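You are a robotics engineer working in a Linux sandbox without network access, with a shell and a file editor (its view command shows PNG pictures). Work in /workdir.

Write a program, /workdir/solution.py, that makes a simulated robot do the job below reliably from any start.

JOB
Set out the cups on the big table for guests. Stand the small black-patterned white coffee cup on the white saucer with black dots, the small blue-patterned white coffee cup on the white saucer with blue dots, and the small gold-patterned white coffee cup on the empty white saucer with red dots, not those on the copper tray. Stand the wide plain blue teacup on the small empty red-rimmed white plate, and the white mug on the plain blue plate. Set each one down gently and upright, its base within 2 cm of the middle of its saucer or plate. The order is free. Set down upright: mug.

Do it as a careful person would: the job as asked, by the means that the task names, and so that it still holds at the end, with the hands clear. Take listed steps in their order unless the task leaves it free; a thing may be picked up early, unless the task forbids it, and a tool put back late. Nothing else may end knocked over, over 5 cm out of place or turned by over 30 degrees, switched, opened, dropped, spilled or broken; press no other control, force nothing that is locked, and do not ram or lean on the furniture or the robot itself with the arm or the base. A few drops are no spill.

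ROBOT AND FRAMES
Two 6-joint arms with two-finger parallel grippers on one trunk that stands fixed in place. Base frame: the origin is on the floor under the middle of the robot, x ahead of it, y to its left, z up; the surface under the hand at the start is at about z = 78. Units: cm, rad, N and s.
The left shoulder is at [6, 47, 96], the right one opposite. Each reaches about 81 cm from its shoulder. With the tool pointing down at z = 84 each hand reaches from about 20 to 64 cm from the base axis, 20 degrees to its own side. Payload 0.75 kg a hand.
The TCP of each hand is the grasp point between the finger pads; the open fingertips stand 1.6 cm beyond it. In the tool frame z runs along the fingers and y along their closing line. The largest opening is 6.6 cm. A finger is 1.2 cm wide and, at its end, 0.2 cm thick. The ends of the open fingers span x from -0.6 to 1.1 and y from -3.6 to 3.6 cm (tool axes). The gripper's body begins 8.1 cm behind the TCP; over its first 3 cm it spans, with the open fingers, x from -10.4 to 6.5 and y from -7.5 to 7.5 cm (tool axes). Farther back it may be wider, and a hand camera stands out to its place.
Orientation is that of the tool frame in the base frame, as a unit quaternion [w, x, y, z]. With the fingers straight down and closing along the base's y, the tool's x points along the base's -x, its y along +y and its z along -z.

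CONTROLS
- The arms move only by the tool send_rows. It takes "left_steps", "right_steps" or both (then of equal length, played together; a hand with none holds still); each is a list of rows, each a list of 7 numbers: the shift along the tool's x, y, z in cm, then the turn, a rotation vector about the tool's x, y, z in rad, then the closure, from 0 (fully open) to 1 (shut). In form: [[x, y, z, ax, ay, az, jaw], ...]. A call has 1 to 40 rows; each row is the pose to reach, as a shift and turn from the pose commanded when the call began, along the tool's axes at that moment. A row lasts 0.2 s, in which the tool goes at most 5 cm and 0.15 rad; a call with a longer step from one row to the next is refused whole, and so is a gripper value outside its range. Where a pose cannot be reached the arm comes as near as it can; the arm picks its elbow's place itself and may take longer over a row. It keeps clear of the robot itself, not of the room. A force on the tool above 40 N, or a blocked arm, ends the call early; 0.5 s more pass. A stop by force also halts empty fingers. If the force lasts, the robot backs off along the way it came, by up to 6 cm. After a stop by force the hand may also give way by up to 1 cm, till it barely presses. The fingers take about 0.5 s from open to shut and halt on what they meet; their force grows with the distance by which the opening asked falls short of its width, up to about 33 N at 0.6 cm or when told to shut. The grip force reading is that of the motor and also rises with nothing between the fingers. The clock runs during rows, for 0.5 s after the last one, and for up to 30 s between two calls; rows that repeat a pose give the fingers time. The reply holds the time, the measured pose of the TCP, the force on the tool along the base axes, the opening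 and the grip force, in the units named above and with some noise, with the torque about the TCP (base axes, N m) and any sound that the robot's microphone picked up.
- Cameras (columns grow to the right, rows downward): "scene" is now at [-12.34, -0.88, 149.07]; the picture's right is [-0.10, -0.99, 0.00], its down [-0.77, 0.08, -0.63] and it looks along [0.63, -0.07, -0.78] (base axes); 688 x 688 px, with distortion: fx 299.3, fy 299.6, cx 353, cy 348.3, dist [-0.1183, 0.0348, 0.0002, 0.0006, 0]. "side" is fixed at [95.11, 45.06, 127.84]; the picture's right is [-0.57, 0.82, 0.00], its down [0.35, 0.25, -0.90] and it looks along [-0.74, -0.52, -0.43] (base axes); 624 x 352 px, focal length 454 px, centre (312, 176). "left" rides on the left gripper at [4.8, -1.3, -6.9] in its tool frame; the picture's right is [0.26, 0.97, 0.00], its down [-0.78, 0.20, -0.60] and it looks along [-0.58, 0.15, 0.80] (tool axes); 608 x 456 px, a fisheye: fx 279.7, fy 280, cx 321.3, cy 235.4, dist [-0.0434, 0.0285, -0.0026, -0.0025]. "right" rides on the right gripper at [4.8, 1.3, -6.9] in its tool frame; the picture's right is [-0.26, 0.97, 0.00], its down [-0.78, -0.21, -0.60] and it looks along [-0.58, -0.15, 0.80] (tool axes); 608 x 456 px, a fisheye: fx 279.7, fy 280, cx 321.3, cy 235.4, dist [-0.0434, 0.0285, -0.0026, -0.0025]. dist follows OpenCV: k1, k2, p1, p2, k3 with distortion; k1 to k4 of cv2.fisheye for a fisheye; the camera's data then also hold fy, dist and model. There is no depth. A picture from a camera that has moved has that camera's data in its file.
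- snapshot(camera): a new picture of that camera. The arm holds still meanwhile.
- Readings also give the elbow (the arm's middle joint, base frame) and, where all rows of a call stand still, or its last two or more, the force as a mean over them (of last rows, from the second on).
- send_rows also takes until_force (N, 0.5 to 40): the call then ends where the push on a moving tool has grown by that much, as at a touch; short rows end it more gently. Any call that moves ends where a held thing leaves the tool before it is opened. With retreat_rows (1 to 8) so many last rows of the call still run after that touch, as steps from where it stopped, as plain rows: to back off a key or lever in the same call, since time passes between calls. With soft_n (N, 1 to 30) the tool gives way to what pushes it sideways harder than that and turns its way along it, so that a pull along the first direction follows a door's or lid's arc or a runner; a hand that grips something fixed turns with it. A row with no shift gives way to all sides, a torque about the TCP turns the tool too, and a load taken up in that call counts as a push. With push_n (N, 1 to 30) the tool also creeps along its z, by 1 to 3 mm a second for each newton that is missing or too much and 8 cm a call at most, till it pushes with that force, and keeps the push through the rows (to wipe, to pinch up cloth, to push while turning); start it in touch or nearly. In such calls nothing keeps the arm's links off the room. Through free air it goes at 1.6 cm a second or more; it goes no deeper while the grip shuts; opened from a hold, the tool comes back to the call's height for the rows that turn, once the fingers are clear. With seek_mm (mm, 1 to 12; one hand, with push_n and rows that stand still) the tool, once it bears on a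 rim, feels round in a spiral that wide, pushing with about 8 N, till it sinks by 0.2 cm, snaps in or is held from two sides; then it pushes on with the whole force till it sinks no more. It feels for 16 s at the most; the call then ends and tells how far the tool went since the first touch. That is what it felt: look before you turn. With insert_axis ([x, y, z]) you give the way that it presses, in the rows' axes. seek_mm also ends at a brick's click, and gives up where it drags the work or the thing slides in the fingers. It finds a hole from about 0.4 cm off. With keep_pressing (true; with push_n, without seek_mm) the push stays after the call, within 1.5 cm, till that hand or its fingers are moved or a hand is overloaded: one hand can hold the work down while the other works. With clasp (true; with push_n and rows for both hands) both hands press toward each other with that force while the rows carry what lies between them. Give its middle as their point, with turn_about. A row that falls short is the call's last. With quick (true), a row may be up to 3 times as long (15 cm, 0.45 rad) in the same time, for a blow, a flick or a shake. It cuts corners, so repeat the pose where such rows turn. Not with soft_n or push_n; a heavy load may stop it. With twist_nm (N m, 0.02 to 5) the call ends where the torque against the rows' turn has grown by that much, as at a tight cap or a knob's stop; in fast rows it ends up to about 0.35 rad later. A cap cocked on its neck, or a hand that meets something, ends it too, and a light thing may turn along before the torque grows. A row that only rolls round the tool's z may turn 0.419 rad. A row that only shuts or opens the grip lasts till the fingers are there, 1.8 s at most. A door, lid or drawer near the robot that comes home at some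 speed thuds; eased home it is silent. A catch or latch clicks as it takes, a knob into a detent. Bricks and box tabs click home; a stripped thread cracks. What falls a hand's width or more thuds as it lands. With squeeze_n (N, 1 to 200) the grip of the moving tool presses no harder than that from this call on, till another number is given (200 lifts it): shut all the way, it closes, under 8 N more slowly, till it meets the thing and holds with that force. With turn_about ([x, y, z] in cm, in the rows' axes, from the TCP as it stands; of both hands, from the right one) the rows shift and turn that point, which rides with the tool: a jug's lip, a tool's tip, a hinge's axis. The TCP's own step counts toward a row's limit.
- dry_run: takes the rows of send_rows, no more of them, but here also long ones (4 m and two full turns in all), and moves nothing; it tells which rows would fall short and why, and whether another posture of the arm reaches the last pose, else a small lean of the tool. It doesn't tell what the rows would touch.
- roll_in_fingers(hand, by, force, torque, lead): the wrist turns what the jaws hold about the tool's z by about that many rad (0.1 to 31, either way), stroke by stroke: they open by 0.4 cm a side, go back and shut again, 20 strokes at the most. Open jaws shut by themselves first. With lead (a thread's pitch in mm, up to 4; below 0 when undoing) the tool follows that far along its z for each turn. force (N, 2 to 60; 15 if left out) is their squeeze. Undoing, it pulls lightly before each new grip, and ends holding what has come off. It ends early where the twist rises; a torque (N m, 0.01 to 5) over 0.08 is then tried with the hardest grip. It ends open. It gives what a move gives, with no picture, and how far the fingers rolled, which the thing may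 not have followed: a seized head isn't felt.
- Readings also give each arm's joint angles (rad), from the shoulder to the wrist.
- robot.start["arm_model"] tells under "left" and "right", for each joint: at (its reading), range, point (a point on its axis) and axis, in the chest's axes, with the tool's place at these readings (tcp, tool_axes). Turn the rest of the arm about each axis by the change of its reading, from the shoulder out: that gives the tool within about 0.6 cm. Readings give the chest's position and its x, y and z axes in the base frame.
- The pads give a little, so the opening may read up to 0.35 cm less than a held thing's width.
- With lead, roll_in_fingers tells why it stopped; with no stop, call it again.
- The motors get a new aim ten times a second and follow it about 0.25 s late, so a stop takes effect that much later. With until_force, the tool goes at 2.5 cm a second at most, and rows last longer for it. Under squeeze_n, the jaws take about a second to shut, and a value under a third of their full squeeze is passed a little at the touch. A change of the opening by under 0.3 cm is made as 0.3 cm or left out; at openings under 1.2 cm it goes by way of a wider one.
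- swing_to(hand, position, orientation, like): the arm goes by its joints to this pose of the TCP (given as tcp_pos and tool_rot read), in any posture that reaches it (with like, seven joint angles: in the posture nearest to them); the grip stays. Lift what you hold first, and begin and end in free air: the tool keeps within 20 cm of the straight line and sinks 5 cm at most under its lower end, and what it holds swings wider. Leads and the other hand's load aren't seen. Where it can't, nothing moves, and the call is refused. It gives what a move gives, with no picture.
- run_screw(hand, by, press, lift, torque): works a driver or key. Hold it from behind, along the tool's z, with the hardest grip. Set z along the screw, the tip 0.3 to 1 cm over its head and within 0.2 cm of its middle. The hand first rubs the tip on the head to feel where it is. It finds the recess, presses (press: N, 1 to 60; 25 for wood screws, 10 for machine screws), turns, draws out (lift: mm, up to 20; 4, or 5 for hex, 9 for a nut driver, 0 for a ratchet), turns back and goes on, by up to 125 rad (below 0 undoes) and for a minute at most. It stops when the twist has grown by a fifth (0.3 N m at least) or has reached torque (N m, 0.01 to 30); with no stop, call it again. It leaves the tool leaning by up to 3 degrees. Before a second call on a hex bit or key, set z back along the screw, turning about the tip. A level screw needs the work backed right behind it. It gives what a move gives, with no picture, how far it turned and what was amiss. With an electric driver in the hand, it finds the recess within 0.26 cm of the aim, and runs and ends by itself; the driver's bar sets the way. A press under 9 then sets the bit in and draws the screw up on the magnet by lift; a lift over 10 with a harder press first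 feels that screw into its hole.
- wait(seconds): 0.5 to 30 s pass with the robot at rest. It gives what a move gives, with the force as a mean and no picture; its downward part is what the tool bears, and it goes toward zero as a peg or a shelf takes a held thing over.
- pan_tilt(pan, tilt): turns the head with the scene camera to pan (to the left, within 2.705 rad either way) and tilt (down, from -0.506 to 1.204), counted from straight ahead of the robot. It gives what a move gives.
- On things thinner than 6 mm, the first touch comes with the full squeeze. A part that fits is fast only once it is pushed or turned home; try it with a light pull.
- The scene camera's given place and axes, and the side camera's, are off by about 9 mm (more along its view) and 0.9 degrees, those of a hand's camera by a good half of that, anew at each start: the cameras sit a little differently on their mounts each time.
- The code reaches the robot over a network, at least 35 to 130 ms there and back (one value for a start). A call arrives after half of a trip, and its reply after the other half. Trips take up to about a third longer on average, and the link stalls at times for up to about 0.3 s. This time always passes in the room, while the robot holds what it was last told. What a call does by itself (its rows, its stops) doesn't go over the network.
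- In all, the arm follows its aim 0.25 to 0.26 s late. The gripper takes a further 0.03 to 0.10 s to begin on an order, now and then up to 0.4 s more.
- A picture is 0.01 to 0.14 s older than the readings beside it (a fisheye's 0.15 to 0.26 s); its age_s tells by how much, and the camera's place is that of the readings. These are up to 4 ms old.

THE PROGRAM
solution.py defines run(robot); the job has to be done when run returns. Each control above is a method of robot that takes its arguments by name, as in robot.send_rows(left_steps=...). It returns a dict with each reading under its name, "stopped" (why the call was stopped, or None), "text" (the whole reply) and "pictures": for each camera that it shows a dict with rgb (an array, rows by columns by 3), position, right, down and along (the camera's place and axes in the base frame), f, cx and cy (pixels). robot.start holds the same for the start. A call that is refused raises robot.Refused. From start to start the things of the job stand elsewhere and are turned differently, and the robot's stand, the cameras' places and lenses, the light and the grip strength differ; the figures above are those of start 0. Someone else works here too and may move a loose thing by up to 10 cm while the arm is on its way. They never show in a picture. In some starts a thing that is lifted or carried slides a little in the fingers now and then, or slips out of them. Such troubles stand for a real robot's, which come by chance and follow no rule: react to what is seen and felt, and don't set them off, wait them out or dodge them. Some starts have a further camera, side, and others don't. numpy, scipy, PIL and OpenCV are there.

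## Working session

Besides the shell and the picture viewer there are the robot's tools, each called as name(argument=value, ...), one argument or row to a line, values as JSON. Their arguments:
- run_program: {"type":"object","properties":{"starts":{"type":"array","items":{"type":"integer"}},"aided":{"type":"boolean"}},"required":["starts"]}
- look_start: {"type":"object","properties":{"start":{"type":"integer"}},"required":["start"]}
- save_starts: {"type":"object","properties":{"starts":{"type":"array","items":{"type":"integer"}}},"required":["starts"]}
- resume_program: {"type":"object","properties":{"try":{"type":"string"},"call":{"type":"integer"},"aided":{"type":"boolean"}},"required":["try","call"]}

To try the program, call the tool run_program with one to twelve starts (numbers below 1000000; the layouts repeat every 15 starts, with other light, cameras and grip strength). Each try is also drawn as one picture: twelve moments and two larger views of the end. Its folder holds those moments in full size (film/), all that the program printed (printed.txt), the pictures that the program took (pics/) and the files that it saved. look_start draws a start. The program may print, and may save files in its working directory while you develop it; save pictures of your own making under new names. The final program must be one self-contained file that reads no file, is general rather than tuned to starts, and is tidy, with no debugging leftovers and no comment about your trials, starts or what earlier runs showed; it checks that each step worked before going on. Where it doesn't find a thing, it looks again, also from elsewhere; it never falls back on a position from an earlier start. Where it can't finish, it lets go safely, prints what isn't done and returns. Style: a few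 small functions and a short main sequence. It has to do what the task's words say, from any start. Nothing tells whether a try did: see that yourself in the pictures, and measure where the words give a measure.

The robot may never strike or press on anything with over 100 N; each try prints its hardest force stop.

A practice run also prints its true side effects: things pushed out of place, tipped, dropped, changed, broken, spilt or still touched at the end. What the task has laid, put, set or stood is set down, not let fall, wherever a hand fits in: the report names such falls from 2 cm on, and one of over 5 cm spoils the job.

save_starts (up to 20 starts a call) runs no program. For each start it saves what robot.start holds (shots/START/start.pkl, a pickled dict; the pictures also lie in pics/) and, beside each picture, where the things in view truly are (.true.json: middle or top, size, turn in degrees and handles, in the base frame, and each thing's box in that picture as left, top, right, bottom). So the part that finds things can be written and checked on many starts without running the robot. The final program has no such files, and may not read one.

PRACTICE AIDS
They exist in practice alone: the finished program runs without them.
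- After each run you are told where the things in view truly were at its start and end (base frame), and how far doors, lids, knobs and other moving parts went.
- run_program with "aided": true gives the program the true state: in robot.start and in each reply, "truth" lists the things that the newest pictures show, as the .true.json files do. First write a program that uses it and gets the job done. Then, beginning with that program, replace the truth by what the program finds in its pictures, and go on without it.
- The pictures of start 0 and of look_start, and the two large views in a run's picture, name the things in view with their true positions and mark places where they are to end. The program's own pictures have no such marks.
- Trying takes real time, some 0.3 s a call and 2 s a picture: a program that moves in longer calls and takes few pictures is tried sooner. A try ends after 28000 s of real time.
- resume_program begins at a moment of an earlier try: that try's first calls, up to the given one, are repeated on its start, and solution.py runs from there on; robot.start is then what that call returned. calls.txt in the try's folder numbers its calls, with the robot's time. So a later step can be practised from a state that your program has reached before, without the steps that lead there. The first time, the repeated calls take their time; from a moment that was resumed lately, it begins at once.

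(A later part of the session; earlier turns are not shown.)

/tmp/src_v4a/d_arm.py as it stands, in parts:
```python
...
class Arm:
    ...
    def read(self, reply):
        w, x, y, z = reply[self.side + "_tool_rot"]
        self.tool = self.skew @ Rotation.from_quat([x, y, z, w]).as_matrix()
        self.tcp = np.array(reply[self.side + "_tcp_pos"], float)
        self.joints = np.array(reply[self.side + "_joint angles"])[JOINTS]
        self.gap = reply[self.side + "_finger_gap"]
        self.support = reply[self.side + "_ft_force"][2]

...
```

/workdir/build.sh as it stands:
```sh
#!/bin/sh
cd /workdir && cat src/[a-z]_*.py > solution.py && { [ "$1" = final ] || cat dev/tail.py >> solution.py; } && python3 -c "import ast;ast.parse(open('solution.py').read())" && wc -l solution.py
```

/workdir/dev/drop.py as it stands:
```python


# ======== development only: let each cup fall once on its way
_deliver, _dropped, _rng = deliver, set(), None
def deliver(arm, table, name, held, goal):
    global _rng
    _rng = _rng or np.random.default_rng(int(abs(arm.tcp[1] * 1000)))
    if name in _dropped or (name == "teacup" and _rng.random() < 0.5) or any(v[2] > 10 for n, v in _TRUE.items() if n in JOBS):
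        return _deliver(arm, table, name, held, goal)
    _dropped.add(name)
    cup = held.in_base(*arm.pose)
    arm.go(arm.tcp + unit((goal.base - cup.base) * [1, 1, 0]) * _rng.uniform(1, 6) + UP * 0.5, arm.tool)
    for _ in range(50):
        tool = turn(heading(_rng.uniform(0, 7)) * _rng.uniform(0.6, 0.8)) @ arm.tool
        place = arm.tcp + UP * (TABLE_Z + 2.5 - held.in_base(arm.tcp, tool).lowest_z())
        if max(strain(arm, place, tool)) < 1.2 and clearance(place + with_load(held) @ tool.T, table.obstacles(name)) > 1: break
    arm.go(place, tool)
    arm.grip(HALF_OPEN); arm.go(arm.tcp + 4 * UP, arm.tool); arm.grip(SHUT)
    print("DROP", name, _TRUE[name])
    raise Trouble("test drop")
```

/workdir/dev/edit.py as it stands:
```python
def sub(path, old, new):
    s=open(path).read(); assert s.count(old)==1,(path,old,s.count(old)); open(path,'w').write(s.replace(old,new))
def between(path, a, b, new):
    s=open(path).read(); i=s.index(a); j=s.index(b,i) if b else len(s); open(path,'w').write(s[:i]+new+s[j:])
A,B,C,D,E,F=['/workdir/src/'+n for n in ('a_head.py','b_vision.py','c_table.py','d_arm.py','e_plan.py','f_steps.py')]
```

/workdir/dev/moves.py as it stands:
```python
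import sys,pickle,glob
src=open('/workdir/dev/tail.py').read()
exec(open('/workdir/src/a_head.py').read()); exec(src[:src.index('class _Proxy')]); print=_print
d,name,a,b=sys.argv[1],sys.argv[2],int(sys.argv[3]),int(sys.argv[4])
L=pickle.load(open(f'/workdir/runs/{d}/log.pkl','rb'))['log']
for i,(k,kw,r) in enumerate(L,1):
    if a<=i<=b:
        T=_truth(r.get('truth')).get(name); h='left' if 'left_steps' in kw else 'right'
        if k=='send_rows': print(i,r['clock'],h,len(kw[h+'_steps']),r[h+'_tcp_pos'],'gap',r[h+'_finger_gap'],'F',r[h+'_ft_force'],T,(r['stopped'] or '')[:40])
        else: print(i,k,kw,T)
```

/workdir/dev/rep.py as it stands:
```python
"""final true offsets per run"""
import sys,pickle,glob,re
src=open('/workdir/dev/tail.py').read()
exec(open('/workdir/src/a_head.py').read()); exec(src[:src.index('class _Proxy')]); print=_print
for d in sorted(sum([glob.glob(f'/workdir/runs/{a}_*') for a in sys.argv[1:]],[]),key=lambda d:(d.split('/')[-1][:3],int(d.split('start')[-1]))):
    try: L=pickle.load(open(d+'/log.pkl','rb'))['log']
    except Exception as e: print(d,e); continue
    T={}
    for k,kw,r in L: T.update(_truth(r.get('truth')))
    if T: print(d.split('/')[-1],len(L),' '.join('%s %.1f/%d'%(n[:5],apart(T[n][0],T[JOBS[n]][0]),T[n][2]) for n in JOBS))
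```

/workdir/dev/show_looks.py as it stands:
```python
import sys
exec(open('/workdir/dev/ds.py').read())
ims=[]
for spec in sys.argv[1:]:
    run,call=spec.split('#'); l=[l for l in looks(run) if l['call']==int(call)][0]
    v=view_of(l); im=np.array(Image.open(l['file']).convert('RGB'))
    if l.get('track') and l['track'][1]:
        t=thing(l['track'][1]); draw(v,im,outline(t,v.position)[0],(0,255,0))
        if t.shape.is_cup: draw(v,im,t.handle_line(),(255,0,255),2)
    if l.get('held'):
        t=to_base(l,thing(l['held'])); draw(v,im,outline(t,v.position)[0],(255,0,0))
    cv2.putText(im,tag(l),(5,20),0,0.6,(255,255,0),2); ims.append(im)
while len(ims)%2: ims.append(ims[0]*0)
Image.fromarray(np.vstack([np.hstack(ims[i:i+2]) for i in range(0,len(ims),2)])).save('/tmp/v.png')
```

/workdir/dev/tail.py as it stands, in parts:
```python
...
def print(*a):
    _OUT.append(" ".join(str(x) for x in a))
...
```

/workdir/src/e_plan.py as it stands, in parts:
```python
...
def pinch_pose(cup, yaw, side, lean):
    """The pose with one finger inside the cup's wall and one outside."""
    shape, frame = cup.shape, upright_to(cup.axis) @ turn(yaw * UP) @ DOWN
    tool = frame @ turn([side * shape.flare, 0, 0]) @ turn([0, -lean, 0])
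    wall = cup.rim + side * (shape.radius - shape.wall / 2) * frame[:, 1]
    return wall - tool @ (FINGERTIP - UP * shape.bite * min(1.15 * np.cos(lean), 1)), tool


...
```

```bash
cd /workdir; python3 dev/moves.py 017_start61 "black cup" 17 22 | cut -c1-200;  python3 dev/moves.py 017_start61 "black cup" 61 66 | cut -c1-200; python3 dev/moves.py 017_start61 "black cup" 219 224 | cut -c1-200; python3 dev/moves.py 017_start62 "black cup" 17 22 | cut -c1-200; python3 dev/moves.py 017_start62 "gold cup" 136 141 | cut -c1-200; python3 dev/show_looks.py 017_start61#22 017_start61#66 017_start62#22 017_start62#141
```

```text
17 snapshot {'camera': 'right'} (array([29.  , -3.81, 78.  ]), -160.0, 0)
18 47.4 right 7 [32.22, -3.21, 83.5] gap 3.3 F [0.3, 1.5, 5.4] (array([29.  , -3.81, 78.  ]), -160.0, 0) 
19 48.7 right 4 [32.25, -3.25, 82.06] gap 3.3 F [1.6, 2.9, 5.7] (array([29.  , -3.81, 78.  ]), -160.0, 0) 
20 50.3 right 4 [32.23, -3.21, 81.98] gap 0.31 F [4.3, 4.6, 8.5] (array([29.55, -2.99, 78.2 ]), -179.0, 5) 
21 52.3 right 7 [32.08, -3.38, 85.76] gap 0.18 F [-1.4, -1.6, -10.5] (array([29.35, -2.81, 79.6 ]), 179.0, 3) 
22 snapshot {'camera': 'right'} (array([29.35, -2.81, 79.6 ]), 179.0, 3)
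61 snapshot {'camera': 'right'} (array([32.55, -8.49, 78.  ]), 174.0, 0)
62 148.9 right 5 [35.84, -8.88, 83.78] gap 3.3 F [1.4, 4.0, 6.3] (array([32.55, -8.49, 78.  ]), 174.0, 0) 
63 150.2 right 4 [35.62, -8.99, 82.13] gap 3.3 F [3.5, 2.8, 5.7] (array([32.55, -8.49, 78.  ]), 174.0, 0) 
64 151.8 right 4 [35.6, -8.97, 82.07] gap 0.23 F [-0.6, -2.0, 7.0] (array([33.02, -8.31, 78.  ]), 166.0, 1) 
65 153.8 right 7 [35.5, -9.06, 86.08] gap 0.18 F [-0.2, -1.1, -9.6] (array([32.92, -8.43, 79.5 ]), 164.0, 3) 
66 snapshot {'camera': 'right'} (array([32.92, -8.43, 79.5 ]), 164.0, 3)
219 snapshot {'camera': 'right'} (array([32.92, -8.32, 78.  ]), 165.0, 0)
220 446.0 right 5 [35.81, -9.36, 83.68] gap 3.3 F [1.8, 0.5, 5.9] (array([32.92, -8.32, 78.  ]), 165.0, 0) 
221 447.4 right 4 [35.9, -9.34, 82.39] gap 3.3 F [1.1, 3.4, 5.9] (array([32.92, -8.32, 78.  ]), 165.0, 0) 
222 449.0 right 4 [35.9, -9.35, 82.37] gap 0.21 F [-0.4, 1.2, 6.4] (array([33.54, -8.03, 78.  ]), 150.0, 0) 
223 450.9 right 7 [35.87, -9.55, 85.78] gap 0.21 F [-1.6, -0.6, -10.5] (array([33.44, -8.22, 81.4 ]), 150.0, 2) 
224 snapshot {'camera': 'right'} (array([33.44, -8.22, 81.4 ]), 150.0, 2)
17 snapshot {'camera': 'right'} (array([29.  , -0.25, 78.  ]), -90.0, 0)
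18 46.4 right 5 [27.94, 2.82, 83.9] gap 3.29 F [-1.5, -3.7, 3.4] (array([29.  , -0.25, 78.  ]), -90.0, 0) 
19 47.7 right 4 [27.96, 3.02, 82.78] gap 3.29 F [2.0, 4.3, 5.2] (array([29.  , -0.25, 78.  ]), -90.0, 0) 
20 49.3 right 4 [27.98, 3.02, 82.69] gap 0.5 F [0.2, 2.1, 6.4] (array([29.61,  0.4 , 78.2 ]), -70.0, 5) 
21 51.1 right 6 [27.8, 2.82, 85.83] gap 0.25 F [-0.3, -1.4, -10.3] (array([29.89,  0.54, 79.4 ]), -61.0, 3) 
22 snapshot {'camera': 'right'} (array([29.89,  0.54, 79.4 ]), -61.0, 3)
136 snapshot {'camera': 'left'} (array([ 24.99, -10.15,  78.  ]), -96.0, 0)
137 247.0 left 7 [26.46, -9.35, 84.09] gap 3.29 F [0.6, -1.1, 5.0] (array([ 24.99, -10.15,  78.  ]), -96.0, 0) 
138 248.4 left 4 [26.45, -9.36, 82.73] gap 3.29 F [-1.8, 0.5, 4.9] (array([ 24.99, -10.15,  78.  ]), -96.0, 0) 
139 249.9 left 4 [26.33, -9.4, 82.69] gap 0.53 F [-3.9, 6.7, 5.5] (array([ 25.43, -10.05,  78.1 ]), -92.0, 4) 
140 251.7 left 6 [26.45, -9.3, 85.9] gap 0.15 F [-0.6, 0.9, -9.5] (array([ 26.24, -10.27,  78.3 ]), -79.0, 10) 
141 snapshot {'camera': 'left'} (array([ 26.15, -10.26,  78.4 ]), -80.0, 8)
```

View /tmp/v.png

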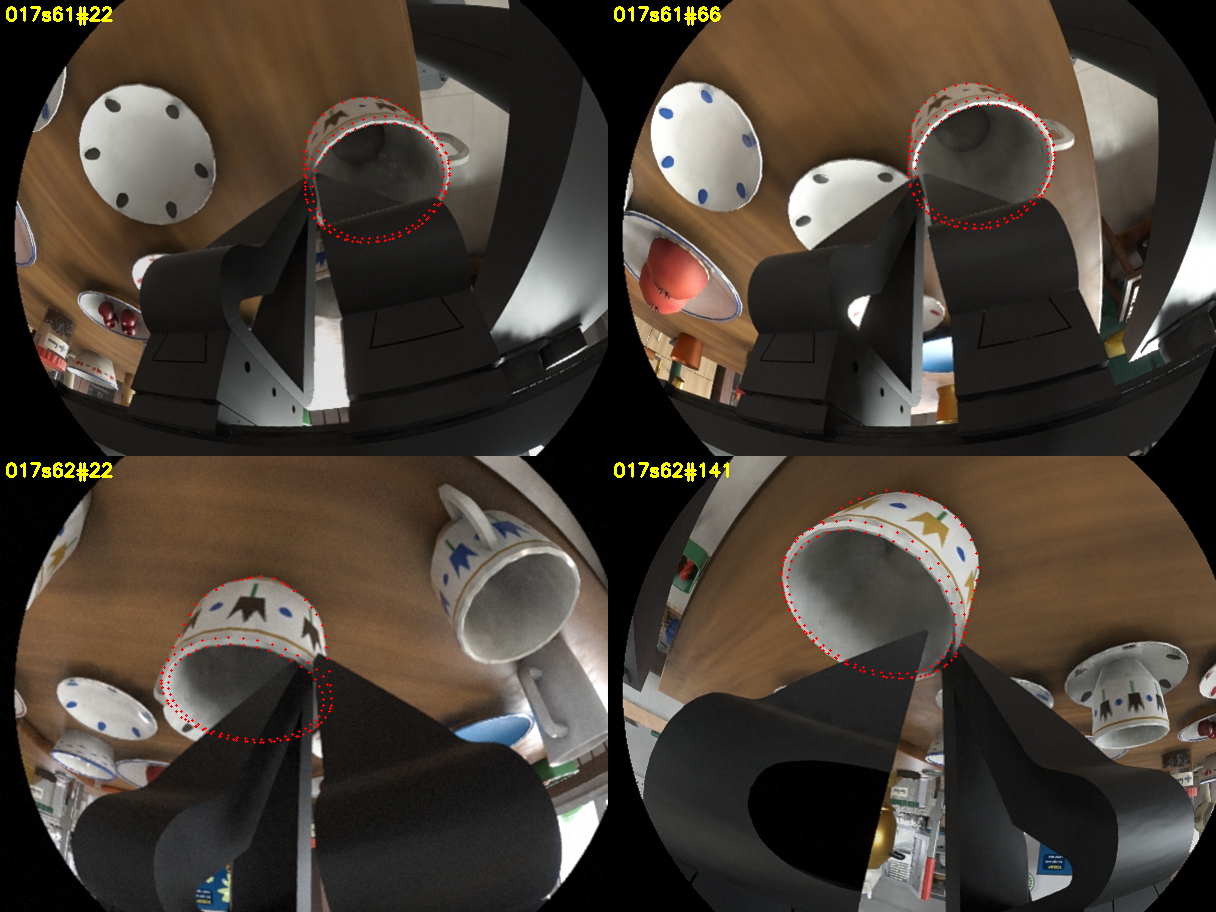

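```bash
cd /workdir; grep -n -A9 "^def pinch_pose" /tmp/src_v3/e_plan.py; cat > dev/t_grip.py <<'E'
import sys,glob,re,numpy as np
for run in sys.argv[1:]:
    rows=[]
    for f in sorted(glob.glob(f'/workdir/runs/{run}_start*/out.txt')):
        lean=None; first=False
        for l in open(f):
            if l.startswith('PLAN'): name=l.split()[1]; first=True
            m=re.search(r'pinch cost.*lean (\d+)',l)
            if m: lean=int(m[1])
            m=re.search(r'load #\d+ ([\d.]+) gap ([\d.]+) slide \[(.*?)\] turn (\d+).*tilt (\d+)/(\d+)',l)
            if m and first:
                first=False
                if name in('black','blue','gold'): rows.append([round(lean/10)*10,float(m[1]),float(m[2]),*map(float,m[3].split()),int(m[4]),int(m[6])])
    R=np.array(rows)
    for L in (0,10,20,30):
        r=R[R[:,0]==L]
        if len(r): print(run,'lean',L,'n',len(r),'score %.2f gap %.2f sx %.2f |sy| %.2f sz %.2f turn %.1f truetilt %.1f'%(*np.median(r[:,1:4],0),np.median(abs(r[:,4])),*np.median(r[:,5:],0)),'sz>1.5:',(r[:,5]>1.5).sum(),'sx sd %.2f'%r[:,3].std())
E
python3 dev/t_grip.py 011 013 017
```

```text
30:def pinch_pose(cup, yaw, side, lean):
31-    """The pose with one finger inside the cup's wall and one outside."""
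32-    shape, frame = cup.shape, upright_to(cup.axis) @ turn(yaw * UP) @ DOWN
33-    tool = frame @ turn([side * shape.flare, 0, 0]) @ turn([0, -lean, 0])
34-    radius = shape.radius - shape.wall / 2 - shape.flare * shape.bite / 2
35-    wall = cup.rim + side * radius * frame[:, 1] - cup.axis * np.cos(lean) * shape.bite / 2
36-    return wall - tool @ (FINGERTIP - UP * shape.bite / 2), tool
37-
38-
39-def with_load(held):
011 lean 0 n 6 score 0.55 gap 0.20 sx -0.08 |sy| 0.35 sz 0.08 turn 2.0 truetilt 2.0 sz>1.5: 0 sx sd 0.14
011 lean 10 n 9 score 0.48 gap 0.51 sx -0.07 |sy| 0.31 sz -0.04 turn 2.0 truetilt 2.0 sz>1.5: 0 sx sd 0.17
011 lean 20 n 18 score 0.45 gap 0.58 sx -0.04 |sy| 0.30 sz 0.12 turn 2.5 truetilt 3.0 sz>1.5: 0 sx sd 0.17
011 lean 30 n 10 score 0.42 gap 0.44 sx 0.16 |sy| 0.37 sz 0.22 turn 3.0 truetilt 3.5 sz>1.5: 0 sx sd 0.11
013 lean 0 n 8 score 0.53 gap 0.20 sx -0.08 |sy| 0.38 sz -0.03 turn 1.0 truetilt 2.0 sz>1.5: 0 sx sd 0.14
013 lean 10 n 12 score 0.52 gap 0.52 sx -0.15 |sy| 0.32 sz 0.03 turn 2.0 truetilt 1.5 sz>1.5: 1 sx sd 0.21
013 lean 20 n 16 score 0.45 gap 0.54 sx -0.04 |sy| 0.29 sz 0.14 turn 3.0 truetilt 3.0 sz>1.5: 0 sx sd 0.15
013 lean 30 n 11 score 0.46 gap 0.46 sx 0.18 |sy| 0.30 sz 0.34 turn 4.0 truetilt 5.0 sz>1.5: 0 sx sd 0.12
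017 lean 0 n 7 score 0.54 gap 0.21 sx -0.19 |sy| 0.38 sz -0.05 turn 2.0 truetilt 2.0 sz>1.5: 0 sx sd 0.17
017 lean 10 n 15 score 0.51 gap 0.29 sx -0.24 |sy| 0.34 sz -0.03 turn 2.0 truetilt 2.0 sz>1.5: 2 sx sd 0.21
017 lean 20 n 17 score 0.43 gap 0.39 sx -0.42 |sy| 0.34 sz 0.28 turn 3.0 truetilt 3.0 sz>1.5: 1 sx sd 0.15
017 lean 30 n 10 score 0.38 gap 0.51 sx -0.38 |sy| 0.32 sz 0.51 turn 4.0 truetilt 4.5 sz>1.5: 1 sx sd 0.44
```

```bash
cd /workdir; cat > /tmp/e.py <<'E'
exec(open('/workdir/dev/edit.py').read())
sub(E,'''    wall = cup.rim + side * (shape.radius - shape.wall / 2) * frame[:, 1]
    return wall - tool @''','''    crossing = cup.rim + frame @ [np.clip(1.3 * lean, -0.4, 0.4), side * (shape.radius - shape.wall / 2), 0]
    return crossing - tool @''')
sub(E,'''"""The pose with one finger inside the cup's wall and one outside."""''','''"""The pose with one finger inside the cup's wall and one outside; leaning fingers cross the rim off centre."""''')
E
python3 /tmp/e.py; ./build.sh; cat dev/t_right.py | head -50
```

```text
1056 solution.py
import sys,pickle,json,time
s=open('/workdir/solution.py').read(); exec(s[:s.index('class _Proxy')]); print=_print
rng=np.random.default_rng(int(sys.argv[1])); ok={}
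for i in range(45):
    st=pickle.load(open(f'/workdir/shots/{i%15}/start.pkl','rb'))
    class R: start=st
    arms=[Arm(R,'left'),Arm(R,'right')]; t=Table(R,arms)
    T=_truth(json.load(open(f'/workdir/shots/{i%15}/pics/000_scene.true.json'))['things'])
    t.things={n:Thing(THINGS[n][0],np.r_[c[:2],78],handle=heading(np.radians(y))*(n in JOBS)) for n,(c,y,_) in T.items()}
    k=rng.choice([0,1,3,4]); n=list(JOBS)[k]
    for m in list(JOBS)[:k]: t.things[m].base=t.things[JOBS[m]].floor
    shape=THINGS[n][0]; start=t.things[n].base
    for _ in range(500):
        tilt=np.radians(89 if n=='mug' else rng.choice([66,71,87])); way=rng.uniform(0,2*np.pi); axis=heading(way)*np.sin(tilt)+UP*np.cos(tilt)
        mid=start+rng.uniform(0,.6)*(t.things[JOBS[n]].base-start)+heading(way)*3
        c=Thing(shape,np.zeros(3),axis); c.base=np.r_[(mid-c.middle)[:2],78-c.lowest_z()]
        h=heading(way+rng.choice([-1,1])*np.pi/2)*.9-UP*.4; c.handle=unit(h-axis*(h@axis))
        if all(apart(c.body(),o.base).min()>o.shape.radius-(0 if o.shape.is_cup else 1) for m,o in t.things.items() if m!=n): break
    t.things[n]=c; t0=time.time()
    try:
        arm,pose,goal=plan(arms,t,n); cost=best_pinch([arm],t,n,goal)[0]; held=c.in_tool(*pose); p=best_setting(arm,t,n,held,pose[1],goal)[1]
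        r='%s %.0f tilts %.0f %.0f'%(arm.side[0],cost,np.degrees(np.arccos(-pose[1][2,2])),np.degrees(np.arccos(-p[1][2,2])))
    except Trouble:
        r='FAIL'
        if len(sys.argv)>2:
            HOPELESS=1000; goal=t.free_spot(n,c.base); cost,arm,pose=best_pinch(arms,t,n,goal); HOPELESS=40
            held=c.in_tool(*pose); p=best_setting(arm,t,n,held,pose[1],goal)[1]
            def parts(pl,tl,corners,obs):
                P,C=pl+corners@tl.T,pl+CASING@tl.T
                return 'tilt %.0f strain %s cups %.1f ground %.1f stand %.1f'%(np.degrees(np.arccos(-tl[2,2])),np.maximum(strain(arm,pl,tl),0).round(0).astype(int),clearance(P,obs),clearance(C,t.ground()),np.maximum(P[:,0]-STAND_X,P[:,2]-STAND_Z).min())
            r+=' %.0f %s | '%(cost,arm.side[0])+parts(pose[0]+c.axis*3.8,pose[1],HAND,t.obstacles(n,True))+' | '+parts(*p,with_load(held),t.obstacles(n))
    ok.setdefault((n=='mug',round(np.degrees(tilt))),[]).append('FAIL' not in r)
    if len(sys.argv)>2 and ('FAIL' in r or sys.argv[2]=='all'): print(n[:4],c.middle[:2].round(),'tilt %.0f way %.0f'%(np.degrees(tilt),np.degrees(way)),r)
print({k:'%d/%d'%(sum(v),len(v)) for k,v in ok.items()})
```

```bash
cd /workdir; sed -i 's/    arm.go(arm.tcp + unit((goal.base - cup.base) \* \[1, 1, 0\]) \* _rng.uniform(1, 6) + UP \* 0.5, arm.tool)/    arm.go(arm.tcp + unit((table.things[JOBS[name]].base - cup.base) * [1, 1, 0]) * _rng.uniform(2, 8) + UP * 0.5, arm.tool)/' dev/drop.py; cat dev/drop.py >> solution.py
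```

```text
(no output)
```

run_program(
  starts=[65,66,67,69],
  aided=true,
)

```text
start 65: the program ran to its end; ended at 923 s after 441 calls; force stops 0; side effects: none; picture: runs/018_start65/film.png
truly, at the start (base frame, cm): black patterned coffee cup middle [31.9, 2.5, 80.6], turned -112.0 degrees; black patterned coffee saucer middle [43.0, 4.7, 78.8], turned -90.0 degrees; blue patterned coffee cup middle [25.6, 13.2, 80.6], turned 75.0 degrees; blue patterned coffee saucer middle [43.0, -7.3, 78.8], turned -90.0 degrees; gold patterned coffee cup middle [26.2, -12.4, 80.6], turned 142.0 degrees; tea saucer middle [41.5, 16.8, 78.8], turned 176.0 degrees; teacup middle [24.6, -28.9, 81.1], turned -90.0 degrees; meze plate middle [41.0, -21.0, 79.0], turned -90.0 degrees; mug middle [25.0, 36.9, 82.3], turned -90.0 degrees; blue dessert plate middle [43.0, 32.0, 79.0], turned -90.0 degrees; cherry stoner plunger middle [56.5, 34.0, 96.2], slid to -0.0 (shut 0.0, open 4.6); cherry middle [54.8, 20.1, 79.7], turned -36.0 degrees; cherry middle [57.1, 17.9, 79.7], turned 27.0 degrees; cherry middle [56.9, 22.1, 79.7], turned 52.0 degrees; sugar cube middle [55.0, -14.1, 79.1], turned -91.0 degrees; cherry dish middle [57.0, 20.0, 79.0], turned -90.0 degrees
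truly, at the end (base frame, cm): black patterned coffee cup middle [43.7, 4.2, 81.1], turned -50.0 degrees; black patterned coffee saucer middle [43.0, 4.7, 78.8], turned -90.0 degrees; blue patterned coffee cup middle [43.4, -7.5, 81.1], turned -4.0 degrees; blue patterned coffee saucer middle [43.0, -7.3, 78.8], turned -90.0 degrees; gold patterned coffee cup middle [42.5, 16.1, 81.1], turned -60.0 degrees; tea saucer middle [41.5, 16.8, 78.8], turned 177.0 degrees; teacup middle [41.3, -22.2, 81.8], turned -69.0 degrees; meze plate middle [41.0, -21.0, 79.0], turned -90.0 degrees; mug middle [43.7, 30.5, 83.0], turned -67.0 degrees; blue dessert plate middle [43.0, 32.0, 79.0], turned -90.0 degrees; cherry stoner plunger middle [56.5, 34.0, 96.2], slid to -0.0 (shut 0.0, open 4.6); walnut middle [53.2, -42.8, 79.9], turned -97.0 degrees; walnut middle [57.0, -40.9, 79.8], turned -179.0 degrees; wooden walnut bowl middle [57.0, -43.7, 80.1], turned -90.0 degrees; walnut middle [57.6, -46.5, 79.9], turned 1.0 degrees; cherry stoner middle [58.0, 34.0, 84.5], turned -90.0 degrees
truly, parts that move: cherry stoner plunger slides from 0 (shut) to 46 (open) mm: -0 at the start, -0 to -0 on the way, -0 at the end
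DROP black cup (array([34.8, -0.6, 77.7]), -104.0, 71)
black cup: test drop
mug: it is no longer where it was
DROP mug (array([29.53, 42.89, 78.05]), -84.0, 0)
mug: test drop
DROP blue cup (array([29.9, 11.2, 77.6]), 47.0, 87)
blue cup: test drop
DROP gold cup (array([34.7,  0. , 77.7]), 151.0, 71)
gold cup: test drop
gold cup: it is no longer where it was
gold cup: stopped in row 7 (left hand): the held thing left the tool; the commanded pose is now the measured one

start 66: the program ran to its end; ended at 730 s after 327 calls; force stops 0; side effects: coffee cup tipped; picture: runs/018_start66/film.png
truly, at the start (base frame, cm): black patterned coffee cup middle [30.5, -2.6, 80.6], turned -100.0 degrees; black patterned coffee saucer middle [45.2, -0.9, 78.8], turned 87.0 degrees; blue patterned coffee cup middle [23.2, 17.6, 80.6], turned -70.0 degrees; blue patterned coffee saucer middle [43.0, -12.3, 78.8], turned -90.0 degrees; gold patterned coffee cup middle [28.3, -12.6, 80.6], turned -73.0 degrees; tea saucer middle [43.0, 11.7, 78.8], turned -90.0 degrees; teacup middle [26.6, -38.6, 81.1], turned -90.0 degrees; meze plate middle [40.5, -32.4, 79.0], turned 90.0 degrees; mug middle [27.2, 30.6, 82.3], turned -90.0 degrees; blue dessert plate middle [41.9, 33.5, 79.0], turned 94.0 degrees; cherry stoner plunger middle [56.5, 29.0, 96.2], slid to -0.0 (shut 0.0, open 4.6); sugar cube middle [55.0, -19.1, 79.1], turned -91.0 degrees; sugar cube middle [55.0, -21.0, 79.1], turned -92.0 degrees; sugar cube middle [55.0, -22.9, 79.1], turned -90.0 degrees; pomegranate half middle [58.9, -8.0, 81.1], turned -90.0 degrees; sugar bowl middle [56.0, -21.2, 79.8], turned -90.0 degrees
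truly, at the end (base frame, cm): black patterned coffee cup middle [45.6, -2.2, 81.1], turned -43.0 degrees; black patterned coffee saucer middle [45.2, -0.9, 78.8], turned 87.0 degrees; blue patterned coffee cup middle [43.4, -13.0, 81.1], turned -63.0 degrees; blue patterned coffee saucer middle [43.0, -12.3, 78.8], turned -90.0 degrees; gold patterned coffee cup middle [25.9, -12.5, 80.3], turned -75.0 degrees; tea saucer middle [43.0, 11.7, 78.8], turned -90.0 degrees; teacup middle [40.7, -33.5, 81.8], turned -84.0 degrees; meze plate middle [40.5, -32.4, 79.0], turned 90.0 degrees; mug middle [42.0, 32.1, 83.0], turned -61.0 degrees; blue dessert plate middle [41.9, 33.5, 79.0], turned 94.0 degrees; walnut middle [53.2, -47.8, 79.9], turned -97.0 degrees; cherry stoner plunger middle [56.5, 29.0, 96.2], slid to -0.0 (shut 0.0, open 4.6); walnut middle [57.0, -45.9, 79.8], turned -179.0 degrees; wooden walnut bowl middle [57.0, -48.7, 80.1], turned -90.0 degrees; brass mortar middle [56.0, 54.0, 82.3], turned -90.0 degrees; walnut middle [57.6, -51.5, 79.9], turned 1.0 degrees
truly, parts that move: cherry stoner plunger slides from 0 (shut) to 46 (open) mm: -0 at the start, -0 to -0 on the way, -0 at the end
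DROP black cup (array([32.37,  0.24, 78.  ]), -81.0, 0)
black cup: test drop
black cup: it is no longer where it was
DROP mug (array([28.41, 32.92, 78.05]), -72.0, 0)
mug: test drop
DROP blue cup (array([26.55, 19.24, 78.  ]), -80.0, 0)
blue cup: test drop
DROP gold cup (array([ 25.9, -12.5,  77.7]), -75.0, 71)
gold cup: test drop
gold cup: it is no longer where it was
gold cup: it is no longer where it was
gold cup: it is no longer where it was
gold cup: it is no longer where it was
gold cup: it is being moved
Not done: the gold cup on the red-dotted saucer.

start 67: the program ran to its end; ended at 627 s after 322 calls; force stops 0; side effects: none; picture: runs/018_start67/film.png
truly, at the start (base frame, cm): black patterned coffee cup middle [32.5, 5.5, 80.6], turned -8.0 degrees; black patterned coffee saucer middle [48.0, 4.7, 78.8], turned -90.0 degrees; blue patterned coffee cup middle [31.6, 14.7, 80.6], turned 30.0 degrees; blue patterned coffee saucer middle [48.0, -7.3, 78.8], turned -90.0 degrees; gold patterned coffee cup middle [30.1, -6.8, 80.6], turned -111.0 degrees; tea saucer middle [48.0, 16.7, 78.8], turned -90.0 degrees; teacup middle [29.7, -32.7, 81.1], turned -90.0 degrees; meze plate middle [46.0, -21.0, 79.0], turned -90.0 degrees; mug middle [31.5, 32.8, 82.3], turned -90.0 degrees; blue dessert plate middle [45.5, 43.7, 79.0], turned -178.0 degrees; sugar cube middle [60.0, -14.1, 79.1], turned -91.0 degrees; sugar cube middle [60.0, -16.0, 79.1], turned -92.0 degrees; sugar cube middle [60.0, -17.9, 79.1], turned -90.0 degrees; sugar bowl middle [61.0, -16.2, 79.8], turned -90.0 degrees; sugar cube middle [62.0, -14.1, 79.1], turned -93.0 degrees; sugar cube middle [62.0, -16.0, 79.1], turned -93.0 degrees
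truly, at the end (base frame, cm): black patterned coffee cup middle [48.8, 4.2, 81.1], turned -39.0 degrees; black patterned coffee saucer middle [48.0, 4.7, 78.8], turned -90.0 degrees; blue patterned coffee cup middle [48.3, -6.9, 81.1], turned 13.0 degrees; blue patterned coffee saucer middle [48.0, -7.3, 78.8], turned -90.0 degrees; gold patterned coffee cup middle [49.0, 16.2, 81.1], turned -46.0 degrees; tea saucer middle [48.0, 16.7, 78.8], turned -90.0 degrees; teacup middle [46.2, -22.1, 81.8], turned -84.0 degrees; meze plate middle [46.0, -21.0, 79.0], turned -90.0 degrees; mug middle [45.6, 41.8, 83.0], turned -83.0 degrees; blue dessert plate middle [45.5, 43.7, 79.0], turned -178.0 degrees; cherry stoner plunger middle [61.5, 34.0, 96.2], slid to -0.0 (shut 0.0, open 4.6); walnut middle [58.2, -42.8, 79.9], turned -97.0 degrees; walnut middle [62.0, -40.9, 79.8], turned -179.0 degrees; wooden walnut bowl middle [62.0, -43.7, 80.1], turned -90.0 degrees; walnut middle [62.6, -46.5, 79.9], turned 1.0 degrees
truly, parts that move: cherry stoner plunger slides from 0 (shut) to 46 (open) mm: -0 at the start, -0 to -0 on the way, -0 at the end
DROP black cup (array([36.7,  6.5, 77.7]), -26.0, 71)
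black cup: test drop
DROP mug (array([32.76, 42.19, 78.05]), -85.0, 0)
mug: test drop
DROP blue cup (array([35.89,  8.31, 78.  ]), 44.0, 0)
blue cup: test drop
DROP gold cup (array([26.8, -2.7, 77.7]), -87.0, 71)
gold cup: test drop

start 69: the program ran to its end; ended at 896 s after 419 calls; force stops 0; side effects: blue dessert plate was pushed out of place; picture: runs/018_start69/film.png
truly, at the start (base frame, cm): black patterned coffee cup middle [31.4, -0.5, 80.6], turned 122.0 degrees; black patterned coffee saucer middle [43.0, -0.3, 78.8], turned -90.0 degrees; blue patterned coffee cup middle [30.6, 13.8, 80.6], turned -172.0 degrees; blue patterned coffee saucer middle [44.5, -11.5, 78.8], turned -180.0 degrees; gold patterned coffee cup middle [27.4, -14.4, 80.6], turned 95.0 degrees; tea saucer middle [43.0, 11.7, 78.8], turned -90.0 degrees; teacup middle [24.1, -35.8, 81.1], turned -90.0 degrees; meze plate middle [41.1, -28.1, 79.0], turned -83.0 degrees; mug middle [22.6, 28.9, 82.3], turned -90.0 degrees; blue dessert plate middle [38.1, 32.5, 79.0], turned 68.0 degrees; cherry stoner plunger middle [56.5, 29.0, 96.2], slid to -0.0 (shut 0.0, open 4.6); cherry middle [54.8, 15.1, 79.7], turned -36.0 degrees; cherry middle [57.1, 12.9, 79.7], turned 27.0 degrees; cherry middle [56.9, 17.1, 79.7], turned 52.0 degrees; cherry dish middle [57.0, 15.0, 79.0], turned -90.0 degrees; cherry middle [58.7, 15.0, 79.7], turned -13.0 degrees
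truly, at the end (base frame, cm): black patterned coffee cup middle [44.3, 0.6, 81.1], turned 22.0 degrees; black patterned coffee saucer middle [43.3, -0.3, 78.8], turned -93.0 degrees; blue patterned coffee cup middle [45.0, -12.5, 81.1], turned -81.0 degrees; blue patterned coffee saucer middle [44.5, -11.5, 78.8], turned -180.0 degrees; gold patterned coffee cup middle [43.1, 12.8, 81.1], turned 82.0 degrees; tea saucer middle [43.0, 11.7, 78.8], turned -90.0 degrees; teacup middle [41.4, -29.4, 81.8], turned -72.0 degrees; meze plate middle [41.1, -28.1, 79.0], turned -83.0 degrees; mug middle [30.7, 32.8, 83.3], turned -98.0 degrees; blue dessert plate middle [34.0, 30.2, 79.0], turned 12.0 degrees; cherry stoner plunger middle [56.5, 29.0, 96.2], slid to -0.0 (shut 0.0, open 4.6); walnut middle [53.2, -47.8, 79.9], turned -97.0 degrees; brass mortar middle [56.0, 54.0, 82.3], turned -90.0 degrees; walnut middle [57.0, -45.9, 79.8], turned -179.0 degrees; wooden walnut bowl middle [57.0, -48.7, 80.1], turned -90.0 degrees; walnut middle [57.6, -51.5, 79.9], turned 1.0 degrees
truly, parts that move: cherry stoner plunger slides from 0 (shut) to 46 (open) mm: -0 at the start, -0 to -0 on the way, -0 at the end
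DROP black cup (array([44.8,  1.3, 78.1]), 144.0, 60)
black cup: test drop
black cup: it is no longer where it was
black cup: it is no longer where it was
DROP mug (array([30.92, 34.38, 79.05]), -98.0, 20)
mug: test drop
mug: it is no longer where it was
mug: it is no longer where it was
mug: the cup or its dish can't be seen
mug: the cup or its dish can't be seen
mug: it is no longer where it was
Not done: the mug on the blue plate.
```

```bash
cd /workdir; python3 dev/rep.py 018; sed -n '/DROP gold/,$p' runs/018_start66/out.txt | grep -v "map err\|pinch cost\|handle err" | cut -c1-200 | head -50
```

```text
018_start65 441 black 0.2/0 mug 0.1/0 teacu 0.2/0 blue  0.5/0 gold  0.6/0
018_start66 327 black 0.8/0 mug 0.7/0 teacu 0.2/0 blue  0.1/0 gold  29.6/71
018_start67 322 black 0.1/0 mug 0.3/0 teacu 0.2/0 blue  0.6/0 gold  0.4/0
018_start69 419 black 0.6/0 mug 5.2/20 teacu 0.1/0 blue  0.4/0 gold  0.3/0
DROP gold cup (array([ 25.9, -12.5,  77.7]), -75.0, 71)
gold cup: test drop
survey #233 missing - | scores [0.58 0.65 0.51 0.51 0.41 0.51 0.44 0.52 0.53 0.62] | set {'black cup': 0.4, 'mug': 0.8, 'teacup': 1.2, 'blue cup': 0.8}
PLAN gold cup [ 24.77 -11.3   78.  ] left yaw -44 lean 30 -> dish [43.17 12.28 78.  ]
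   track #235 gold cup LOST 
gold cup: it is no longer where it was
survey #239 missing - | scores [0.58 0.65 0.51 0.51 0.4  0.51 0.44 0.52 0.53 0.62] | set {'black cup': 0.4, 'mug': 0.8, 'teacup': 1.2, 'blue cup': 0.8}
   pose #245 gold cup 0.52 [ 25.99 -11.68  80.44] axis -162 handle -73 -75.0 err [0.34 0.01 0.09] tilt 71/71
   pose #251 gold cup 0.54 [ 26.02 -11.55  80.33] axis -160 handle -72 -75.0 err [ 0.39  0.14 -0.03] tilt 71/71
PLAN gold cup [ 28.34 -10.73  79.49] right yaw 15 lean 31 -> relay [ 28.3 -11.   78. ]
   track #254 gold cup 0.58 shift [ 0.1  -0.58  0.19] err [0.19 0.44 0.2 ] tilt 71/71
   track #257 gold cup LOST 
gold cup: it is no longer where it was
survey #261 missing - | scores [0.58 0.65 0.51 0.51 0.42 0.51 0.44 0.52 0.53 0.62] | set {'black cup': 0.4, 'mug': 0.8, 'teacup': 1.2, 'blue cup': 0.8}
   pose #267 gold cup 0.53 [ 26.   -11.65  80.42] axis -161 handle -72 -75.0 err [0.35 0.04 0.07] tilt 71/71
   pose #273 gold cup 0.53 [ 25.98 -11.78  80.48] axis -162 handle -73 -75.0 err [ 0.33 -0.09  0.13] tilt 69/71
PLAN gold cup [ 28.29 -11.01  79.56] right yaw 15 lean 29 -> relay [ 28.3 -11.   78. ]
   track #276 gold cup 0.57 shift [ 0.1  -0.28  0.09] err [0.16 0.46 0.2 ] tilt 71/71
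   track #279 gold cup LOST 
gold cup: it is no longer where it was
survey #283 missing - | scores [0.58 0.65 0.51 0.51 0.41 0.51 0.44 0.52 0.53 0.62] | set {'black cup': 0.4, 'mug': 0.8, 'teacup': 1.2, 'blue cup': 0.8}
   pose #289 gold cup 0.52 [ 25.99 -11.66  80.46] axis -162 handle -73 -75.0 err [0.34 0.03 0.11] tilt 70/71
   pose #295 gold cup 0.54 [ 25.99 -11.71  80.5 ] axis -162 handle -73 -75.0 err [ 0.34 -0.02  0.15] tilt 70/71
PLAN gold cup [ 28.31 -10.94  79.62] right yaw 15 lean 30 -> relay [ 28.3 -11.   78. ]
   track #298 gold cup 0.54 shift [ 0.09 -0.34  0.07] err [0.16 0.46 0.21] tilt 71/71
   track #301 gold cup LOST 
gold cup: it is no longer where it was
survey #305 missing - | scores [0.58 0.65 0.51 0.51 0.4  0.51 0.44 0.52 0.53 0.62] | set {'black cup': 0.4, 'mug': 0.8, 'teacup': 1.2, 'blue cup': 0.8}
   pose #311 gold cup 0.52 [ 26.   -11.69  80.48] axis -162 handle -73 -75.0 err [ 0.35 -0.    0.13] tilt 70/71
   pose #317 gold cup 0.52 [ 26.04 -11.61  80.5 ] axis -161 handle -74 -75.0 err [0.36 0.09 0.03] tilt 72/71
PLAN gold cup [ 28.37 -10.79  79.68] right yaw 15 lean 32 -> relay [ 28.3 -11.   78. ]
   track #320 gold cup 0.55 shift [ 0.08 -0.52 -0.02] err [0.21 0.42 0.2 ] tilt 71/71
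   track #323 gold cup 0.39 shift [ 1.55  0.27 -0.61] err [ 1.73  0.82 -0.4 ] tilt 71/71
gold cup: it is being moved
survey #327 missing - | scores [0.58 0.65 0.51 0.51 0.42 0.52 0.44 0.52 0.53 0.62] | set {'black cup': 0.3, 'mug': 0.8, 'teacup': 1.2, 'blue cup': 0.8}
The black cup stands on the black-dotted saucer.
The mug stands on the blue plate.
The teacup stands on the red-rimmed plate.
The blue cup stands on the blue-dotted saucer.
Not done: the gold cup on the red-dotted saucer.
```

```bash
cd /workdir; sed -n '/DROP black/,$p' runs/018_start69/out.txt | grep -v "map err\|pinch cost\|handle err\|teacup\|way \[" | cut -c1-210 | head -75
```

```text
DROP black cup (array([44.8,  1.3, 78.1]), 144.0, 60)
black cup: test drop
survey #42 missing - | scores [0.55 0.68 0.39 0.6  0.65 0.79 0.61 0.52 0.71 0.69] | set {}
PLAN black cup [39.54 11.22 78.5 ] left yaw -60 lean 20 -> dish [42.13  0.21 78.  ]
   track #44 blue cup LOST 
black cup: it is no longer where it was
survey #54 missing - | scores [0.55 0.68 0.32 0.61 0.66 0.79 0.62 0.52 0.71 0.7 ] | set {'black cup': 4.2}
   pose #60 black cup 0.54 [46.08  1.12 81.12] axis 76 handle 149 144.0 err [0.63 0.21 0.04] tilt 60/60
   pose #66 black cup 0.55 [46.03  1.17 81.14] axis 74 handle 155 144.0 err [0.5  0.21 0.16] tilt 65/60
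PLAN black cup [45.36 -1.1  80.06] left yaw 40 lean 41 -> relay [32.3 -7.  78. ]
   track #69 black cup 0.53 shift [0.27 0.06 0.57] err [ 1.37 -0.12  1.17] tilt 62/60
   track #72 black cup 0.56 shift [ 0.28  0.26 -0.07] err [1.61 0.15 1.1 ] tilt 62/60
   load #77 0.51 gap 0.42 slide [ 0.15 -0.47  0.2 ] turn 3 [45.93 -0.95 82.6 ] tilt 58 err [1.57 0.18 0.99] tilt 58/56
   load #82 0.44 gap 0.26 slide [-0.02  0.03  0.23] turn 3 [32.35 -7.46 82.15] tilt 3 err [0.76 0.42 0.44] tilt 3/4
   set #87 black cup err [0.75 0.44 0.45] tilt 0/1 true offset [-11.65  -7.39   0.  ]
survey #91 missing - | scores [0.55 0.67 0.61 0.59 0.65 0.79 0.61 0.69 0.71 0.69] | set {}
PLAN black cup [31.02 -7.52 78.  ] right yaw 75 lean 20 -> dish [42.58  0.19 78.  ]
   track #93 black cup 0.61 shift [0.6  0.12 0.47] err [-0.04  0.28  0.47] tilt 0/0
   TRUTH moved black cup (array([31.65, -7.69, 78.  ]), 6.0, 0) -> (array([33.06, -2.7 , 78.  ]), 7.0, 0)
   track #96 black cup LOST 
black cup: it is no longer where it was
survey #100 missing - | scores [0.55 0.68 0.55 0.6  0.65 0.79 0.61 0.64 0.72 0.69] | set {}
PLAN black cup [32.29 -2.76 78.  ] left yaw -75 lean 20 -> dish [42.67  0.19 78.  ]
   track #102 black cup 0.58 shift [0.61 0.41 0.06] err [-0.16  0.36  0.06] tilt 0/0
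   track #105 black cup 0.55 shift [ 0.3  -0.02  0.2 ] err [0.15 0.34 0.26] tilt 0/0
   load #110 0.49 gap 0.24 slide [ 0.12 -0.38  0.13] turn 1 [33.2  -2.37 81.57] tilt 1 err [0.1  0.26 0.17] tilt 1/2
   load #114 0.43 gap 0.24 slide [-0.01  0.1   0.03] turn 0 [42.58  0.15 82.19] tilt 0 err [0.18 0.21 0.19] tilt 0/2
   track #114 black-dotted saucer 0.73 shift [0.83 0.2  0.19] err [0.2  0.69 0.19] tilt 0/0
   set #122 black cup err [0.25 0.31 0.27] tilt 0/0 true offset [0.09 0.25 0.5 ]
survey #126 missing - | scores [0.55 0.66 0.49 0.59 0.65 0.79 0.62 0.59 0.72 0.69] | set {'black cup': 0.6}
PLAN mug [22.02 30.98 78.  ] left yaw -0 lean 1 -> dish [37.24 32.61 78.  ]
   track #128 mug 0.54 shift [ 0.27 -1.    0.1 ] err [-0.31 -0.52  0.05] tilt 0/0
   track #131 mug 0.51 shift [ 0.05  0.16 -0.05] err [-0.25 -0.36  0.  ] tilt 0/0
   load #136 0.55 gap 0.64 slide [-0.03  0.23 -0.11] turn 2 [22.76 30.17 82.5 ] tilt 2 err [-0.2  -0.36  0.15] tilt 2/1
   TRUTH moved blue plate (array([38.1 , 32.5 , 77.95]), 69.0, 0) -> (array([33.7 , 30.5 , 79.15]), 12.0, 14)
   TRUTH moved mug (array([29.4 , 33.8 , 78.95]), -81.0, 42) -> (array([31.09, 34.39, 78.95]), -97.0, 22)
   TRUTH moved blue plate (array([33.7 , 30.5 , 79.15]), 12.0, 14) -> (array([34.  , 30.2 , 77.95]), 12.0, 0)
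DROP mug (array([30.92, 34.38, 79.05]), -98.0, 20)
mug: test drop
survey #147 missing - | scores [0.37 0.67 0.49 0.6  0.65 0.49 0.62 0.58 0.72 0.69] | set {'black cup': 0.6, 'mug': 3.8}
PLAN mug [31.9  33.66 78.7 ] left yaw -90 lean 1 -> dish [32.94 30.05 78.  ]
   track #149 mug LOST 
mug: it is no longer where it was
survey #152 missing - | scores [0.38 0.67 0.54 0.61 0.64 0.48 0.62 0.56 0.71 0.69] | set {'black cup': 0.7, 'mug': 4.2}
   pose #158 mug 0.27 [31.58 33.33 83.09] axis -65 handle -105 -98.0 err [ 0.66 -1.06 -0.21] tilt 4/20
   pose #164 mug 0.27 [31.38 33.49 83.29] axis -71 handle -105 -98.0 err [ 0.46 -0.89 -0.01] tilt 6/20
PLAN mug [31.61 34.03 78.7 ] left yaw -90 lean 1 -> dish [33.03 30.09 78.  ]
   track #167 mug LOST 
mug: it is no longer where it was
survey #170 missing - | scores [0.37 0.68 0.53 0.6  0.65 0.48 0.61 0.55 0.72 0.69] | set {'black cup': 0.7, 'mug': 4.1}
   load #180 0.67 gap 0.26 slide [-0.23  0.05 -0.02] turn 1 [ 24.1  -34.08  82.29] tilt 1 err [-0.2   0.16  0.09] tilt 1/1
   load #183 0.64 gap 0.26 slide [-0.05 -0.   -0.11] turn 1 [ 40.69 -28.04  82.23] tilt 1 err [0.05 0.16 0.23] tilt 1/1
   track #183 red-rimmed plate 0.74 shift [ 0.61  0.13 -0.13] err [-0.01  0.21 -0.08] tilt 0/0
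PLAN blue cup [31.34 14.37 78.  ] left yaw -75 lean 1 -> relay [24.3  0.  78. ]
   track #194 blue cup 0.63 shift [ 0.07 -0.55  0.05] err [-0.03 -0.1   0.05] tilt 0/0
   track #197 blue cup 0.58 shift [0.23 0.22 0.05] err [0.2  0.12 0.1 ] tilt 0/0
   load #202 0.53 gap 0.18 slide [-0.22  0.44 -0.02] turn 1 [32.1  13.83 81.93] tilt 2 err [0.16 0.1  0.13] tilt 2/1
   load #205 0.57 gap 0.16 slide [ 0.09 -0.13  1.2 ] turn 3 [24.32  0.14 80.87] tilt 3 err [0.06 0.38 0.06] tilt 3/4
   set #211 blue cup err [0.07 0.3  0.13] tilt 0/0 true offset [-20.26  11.13   0.  ]
PLAN blue cup [23.99  0.13 78.  ] right yaw 60 lean 1 -> dish [ 44.12 -11.33  78.  ]
   track #233 blue cup 0.64 shift [0.17 0.09 0.3 ] err [-0.08  0.59  0.3 ] tilt 0/0
   track #236 blue cup 0.55 shift [-0.08 -0.17 -0.03] err [-0.16  0.42  0.27] tilt 0/0
   load #241 0.51 gap 0.18 slide [ 0.19  0.27 -0.09] turn 2 [23.72  0.28 81.56] tilt 1 err [-0.17  0.46  0.36] tilt 1/1
   load #246 0.42 gap 0.16 slide [ 0.1  -0.07  0.7 ] turn 2 [ 44.23 -11.14  81.47] tilt 3 err [0.04 0.5  0.37] tilt 3/2
   track #246 blue-dotted saucer 0.70 shift [ 0.71 -0.02  0.26] err [0.32 0.15 0.26] tilt 0/0
   set #252 blue cup err [-0.03  0.49  0.27] tilt 0/0 true offset [ 0.37 -0.16  0.5 ]
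PLAN gold cup [ 27.11 -15.5   78.  ] right yaw -0 lean 1 -> relay [24.8  0.  78. ]
   track #260 gold cup 0.64 shift [0.26 0.3  0.21] err [-0.11  0.05  0.21] tilt 0/0
   track #263 gold cup 0.58 shift [-0.   -0.08 -0.02] err [-0.11 -0.03  0.2 ] tilt 0/0
   load #268 0.58 gap 0.18 slide [-0.33 -0.42  0.06] turn 1 [ 27.6  -15.75  82.03] tilt 1 err [-0.16  0.04  0.23] tilt 1/1
   load #271 0.60 gap 0.18 slide [-0.02  0.01 -0.01] turn 0 [24.75 -0.04 82.26] tilt 0 err [-0.18  0.02  0.26] tilt 0/1
   set #277 gold cup err [-0.11  0.07  0.28] tilt 0/0 true offset [-17.99 -11.55   0.  ]
PLAN gold cup [24.66  0.08 78.  ] left yaw -30 lean 10 -> dish [42.21 12.21 78.  ]
   track #299 gold cup 0.65 shift [ 0.13  0.26 -0.13] err [-0.22  0.19 -0.13] tilt 0/0
   track #302 gold cup 0.59 shift [0.14 0.08 0.01] err [-0.08  0.27 -0.12] tilt 0/0
```

```bash
cd /workdir; python3 dev/show_looks.py 018_start66#254 018_start66#257 018_start69#149 018_start69#164
```

```text
(no output)
```

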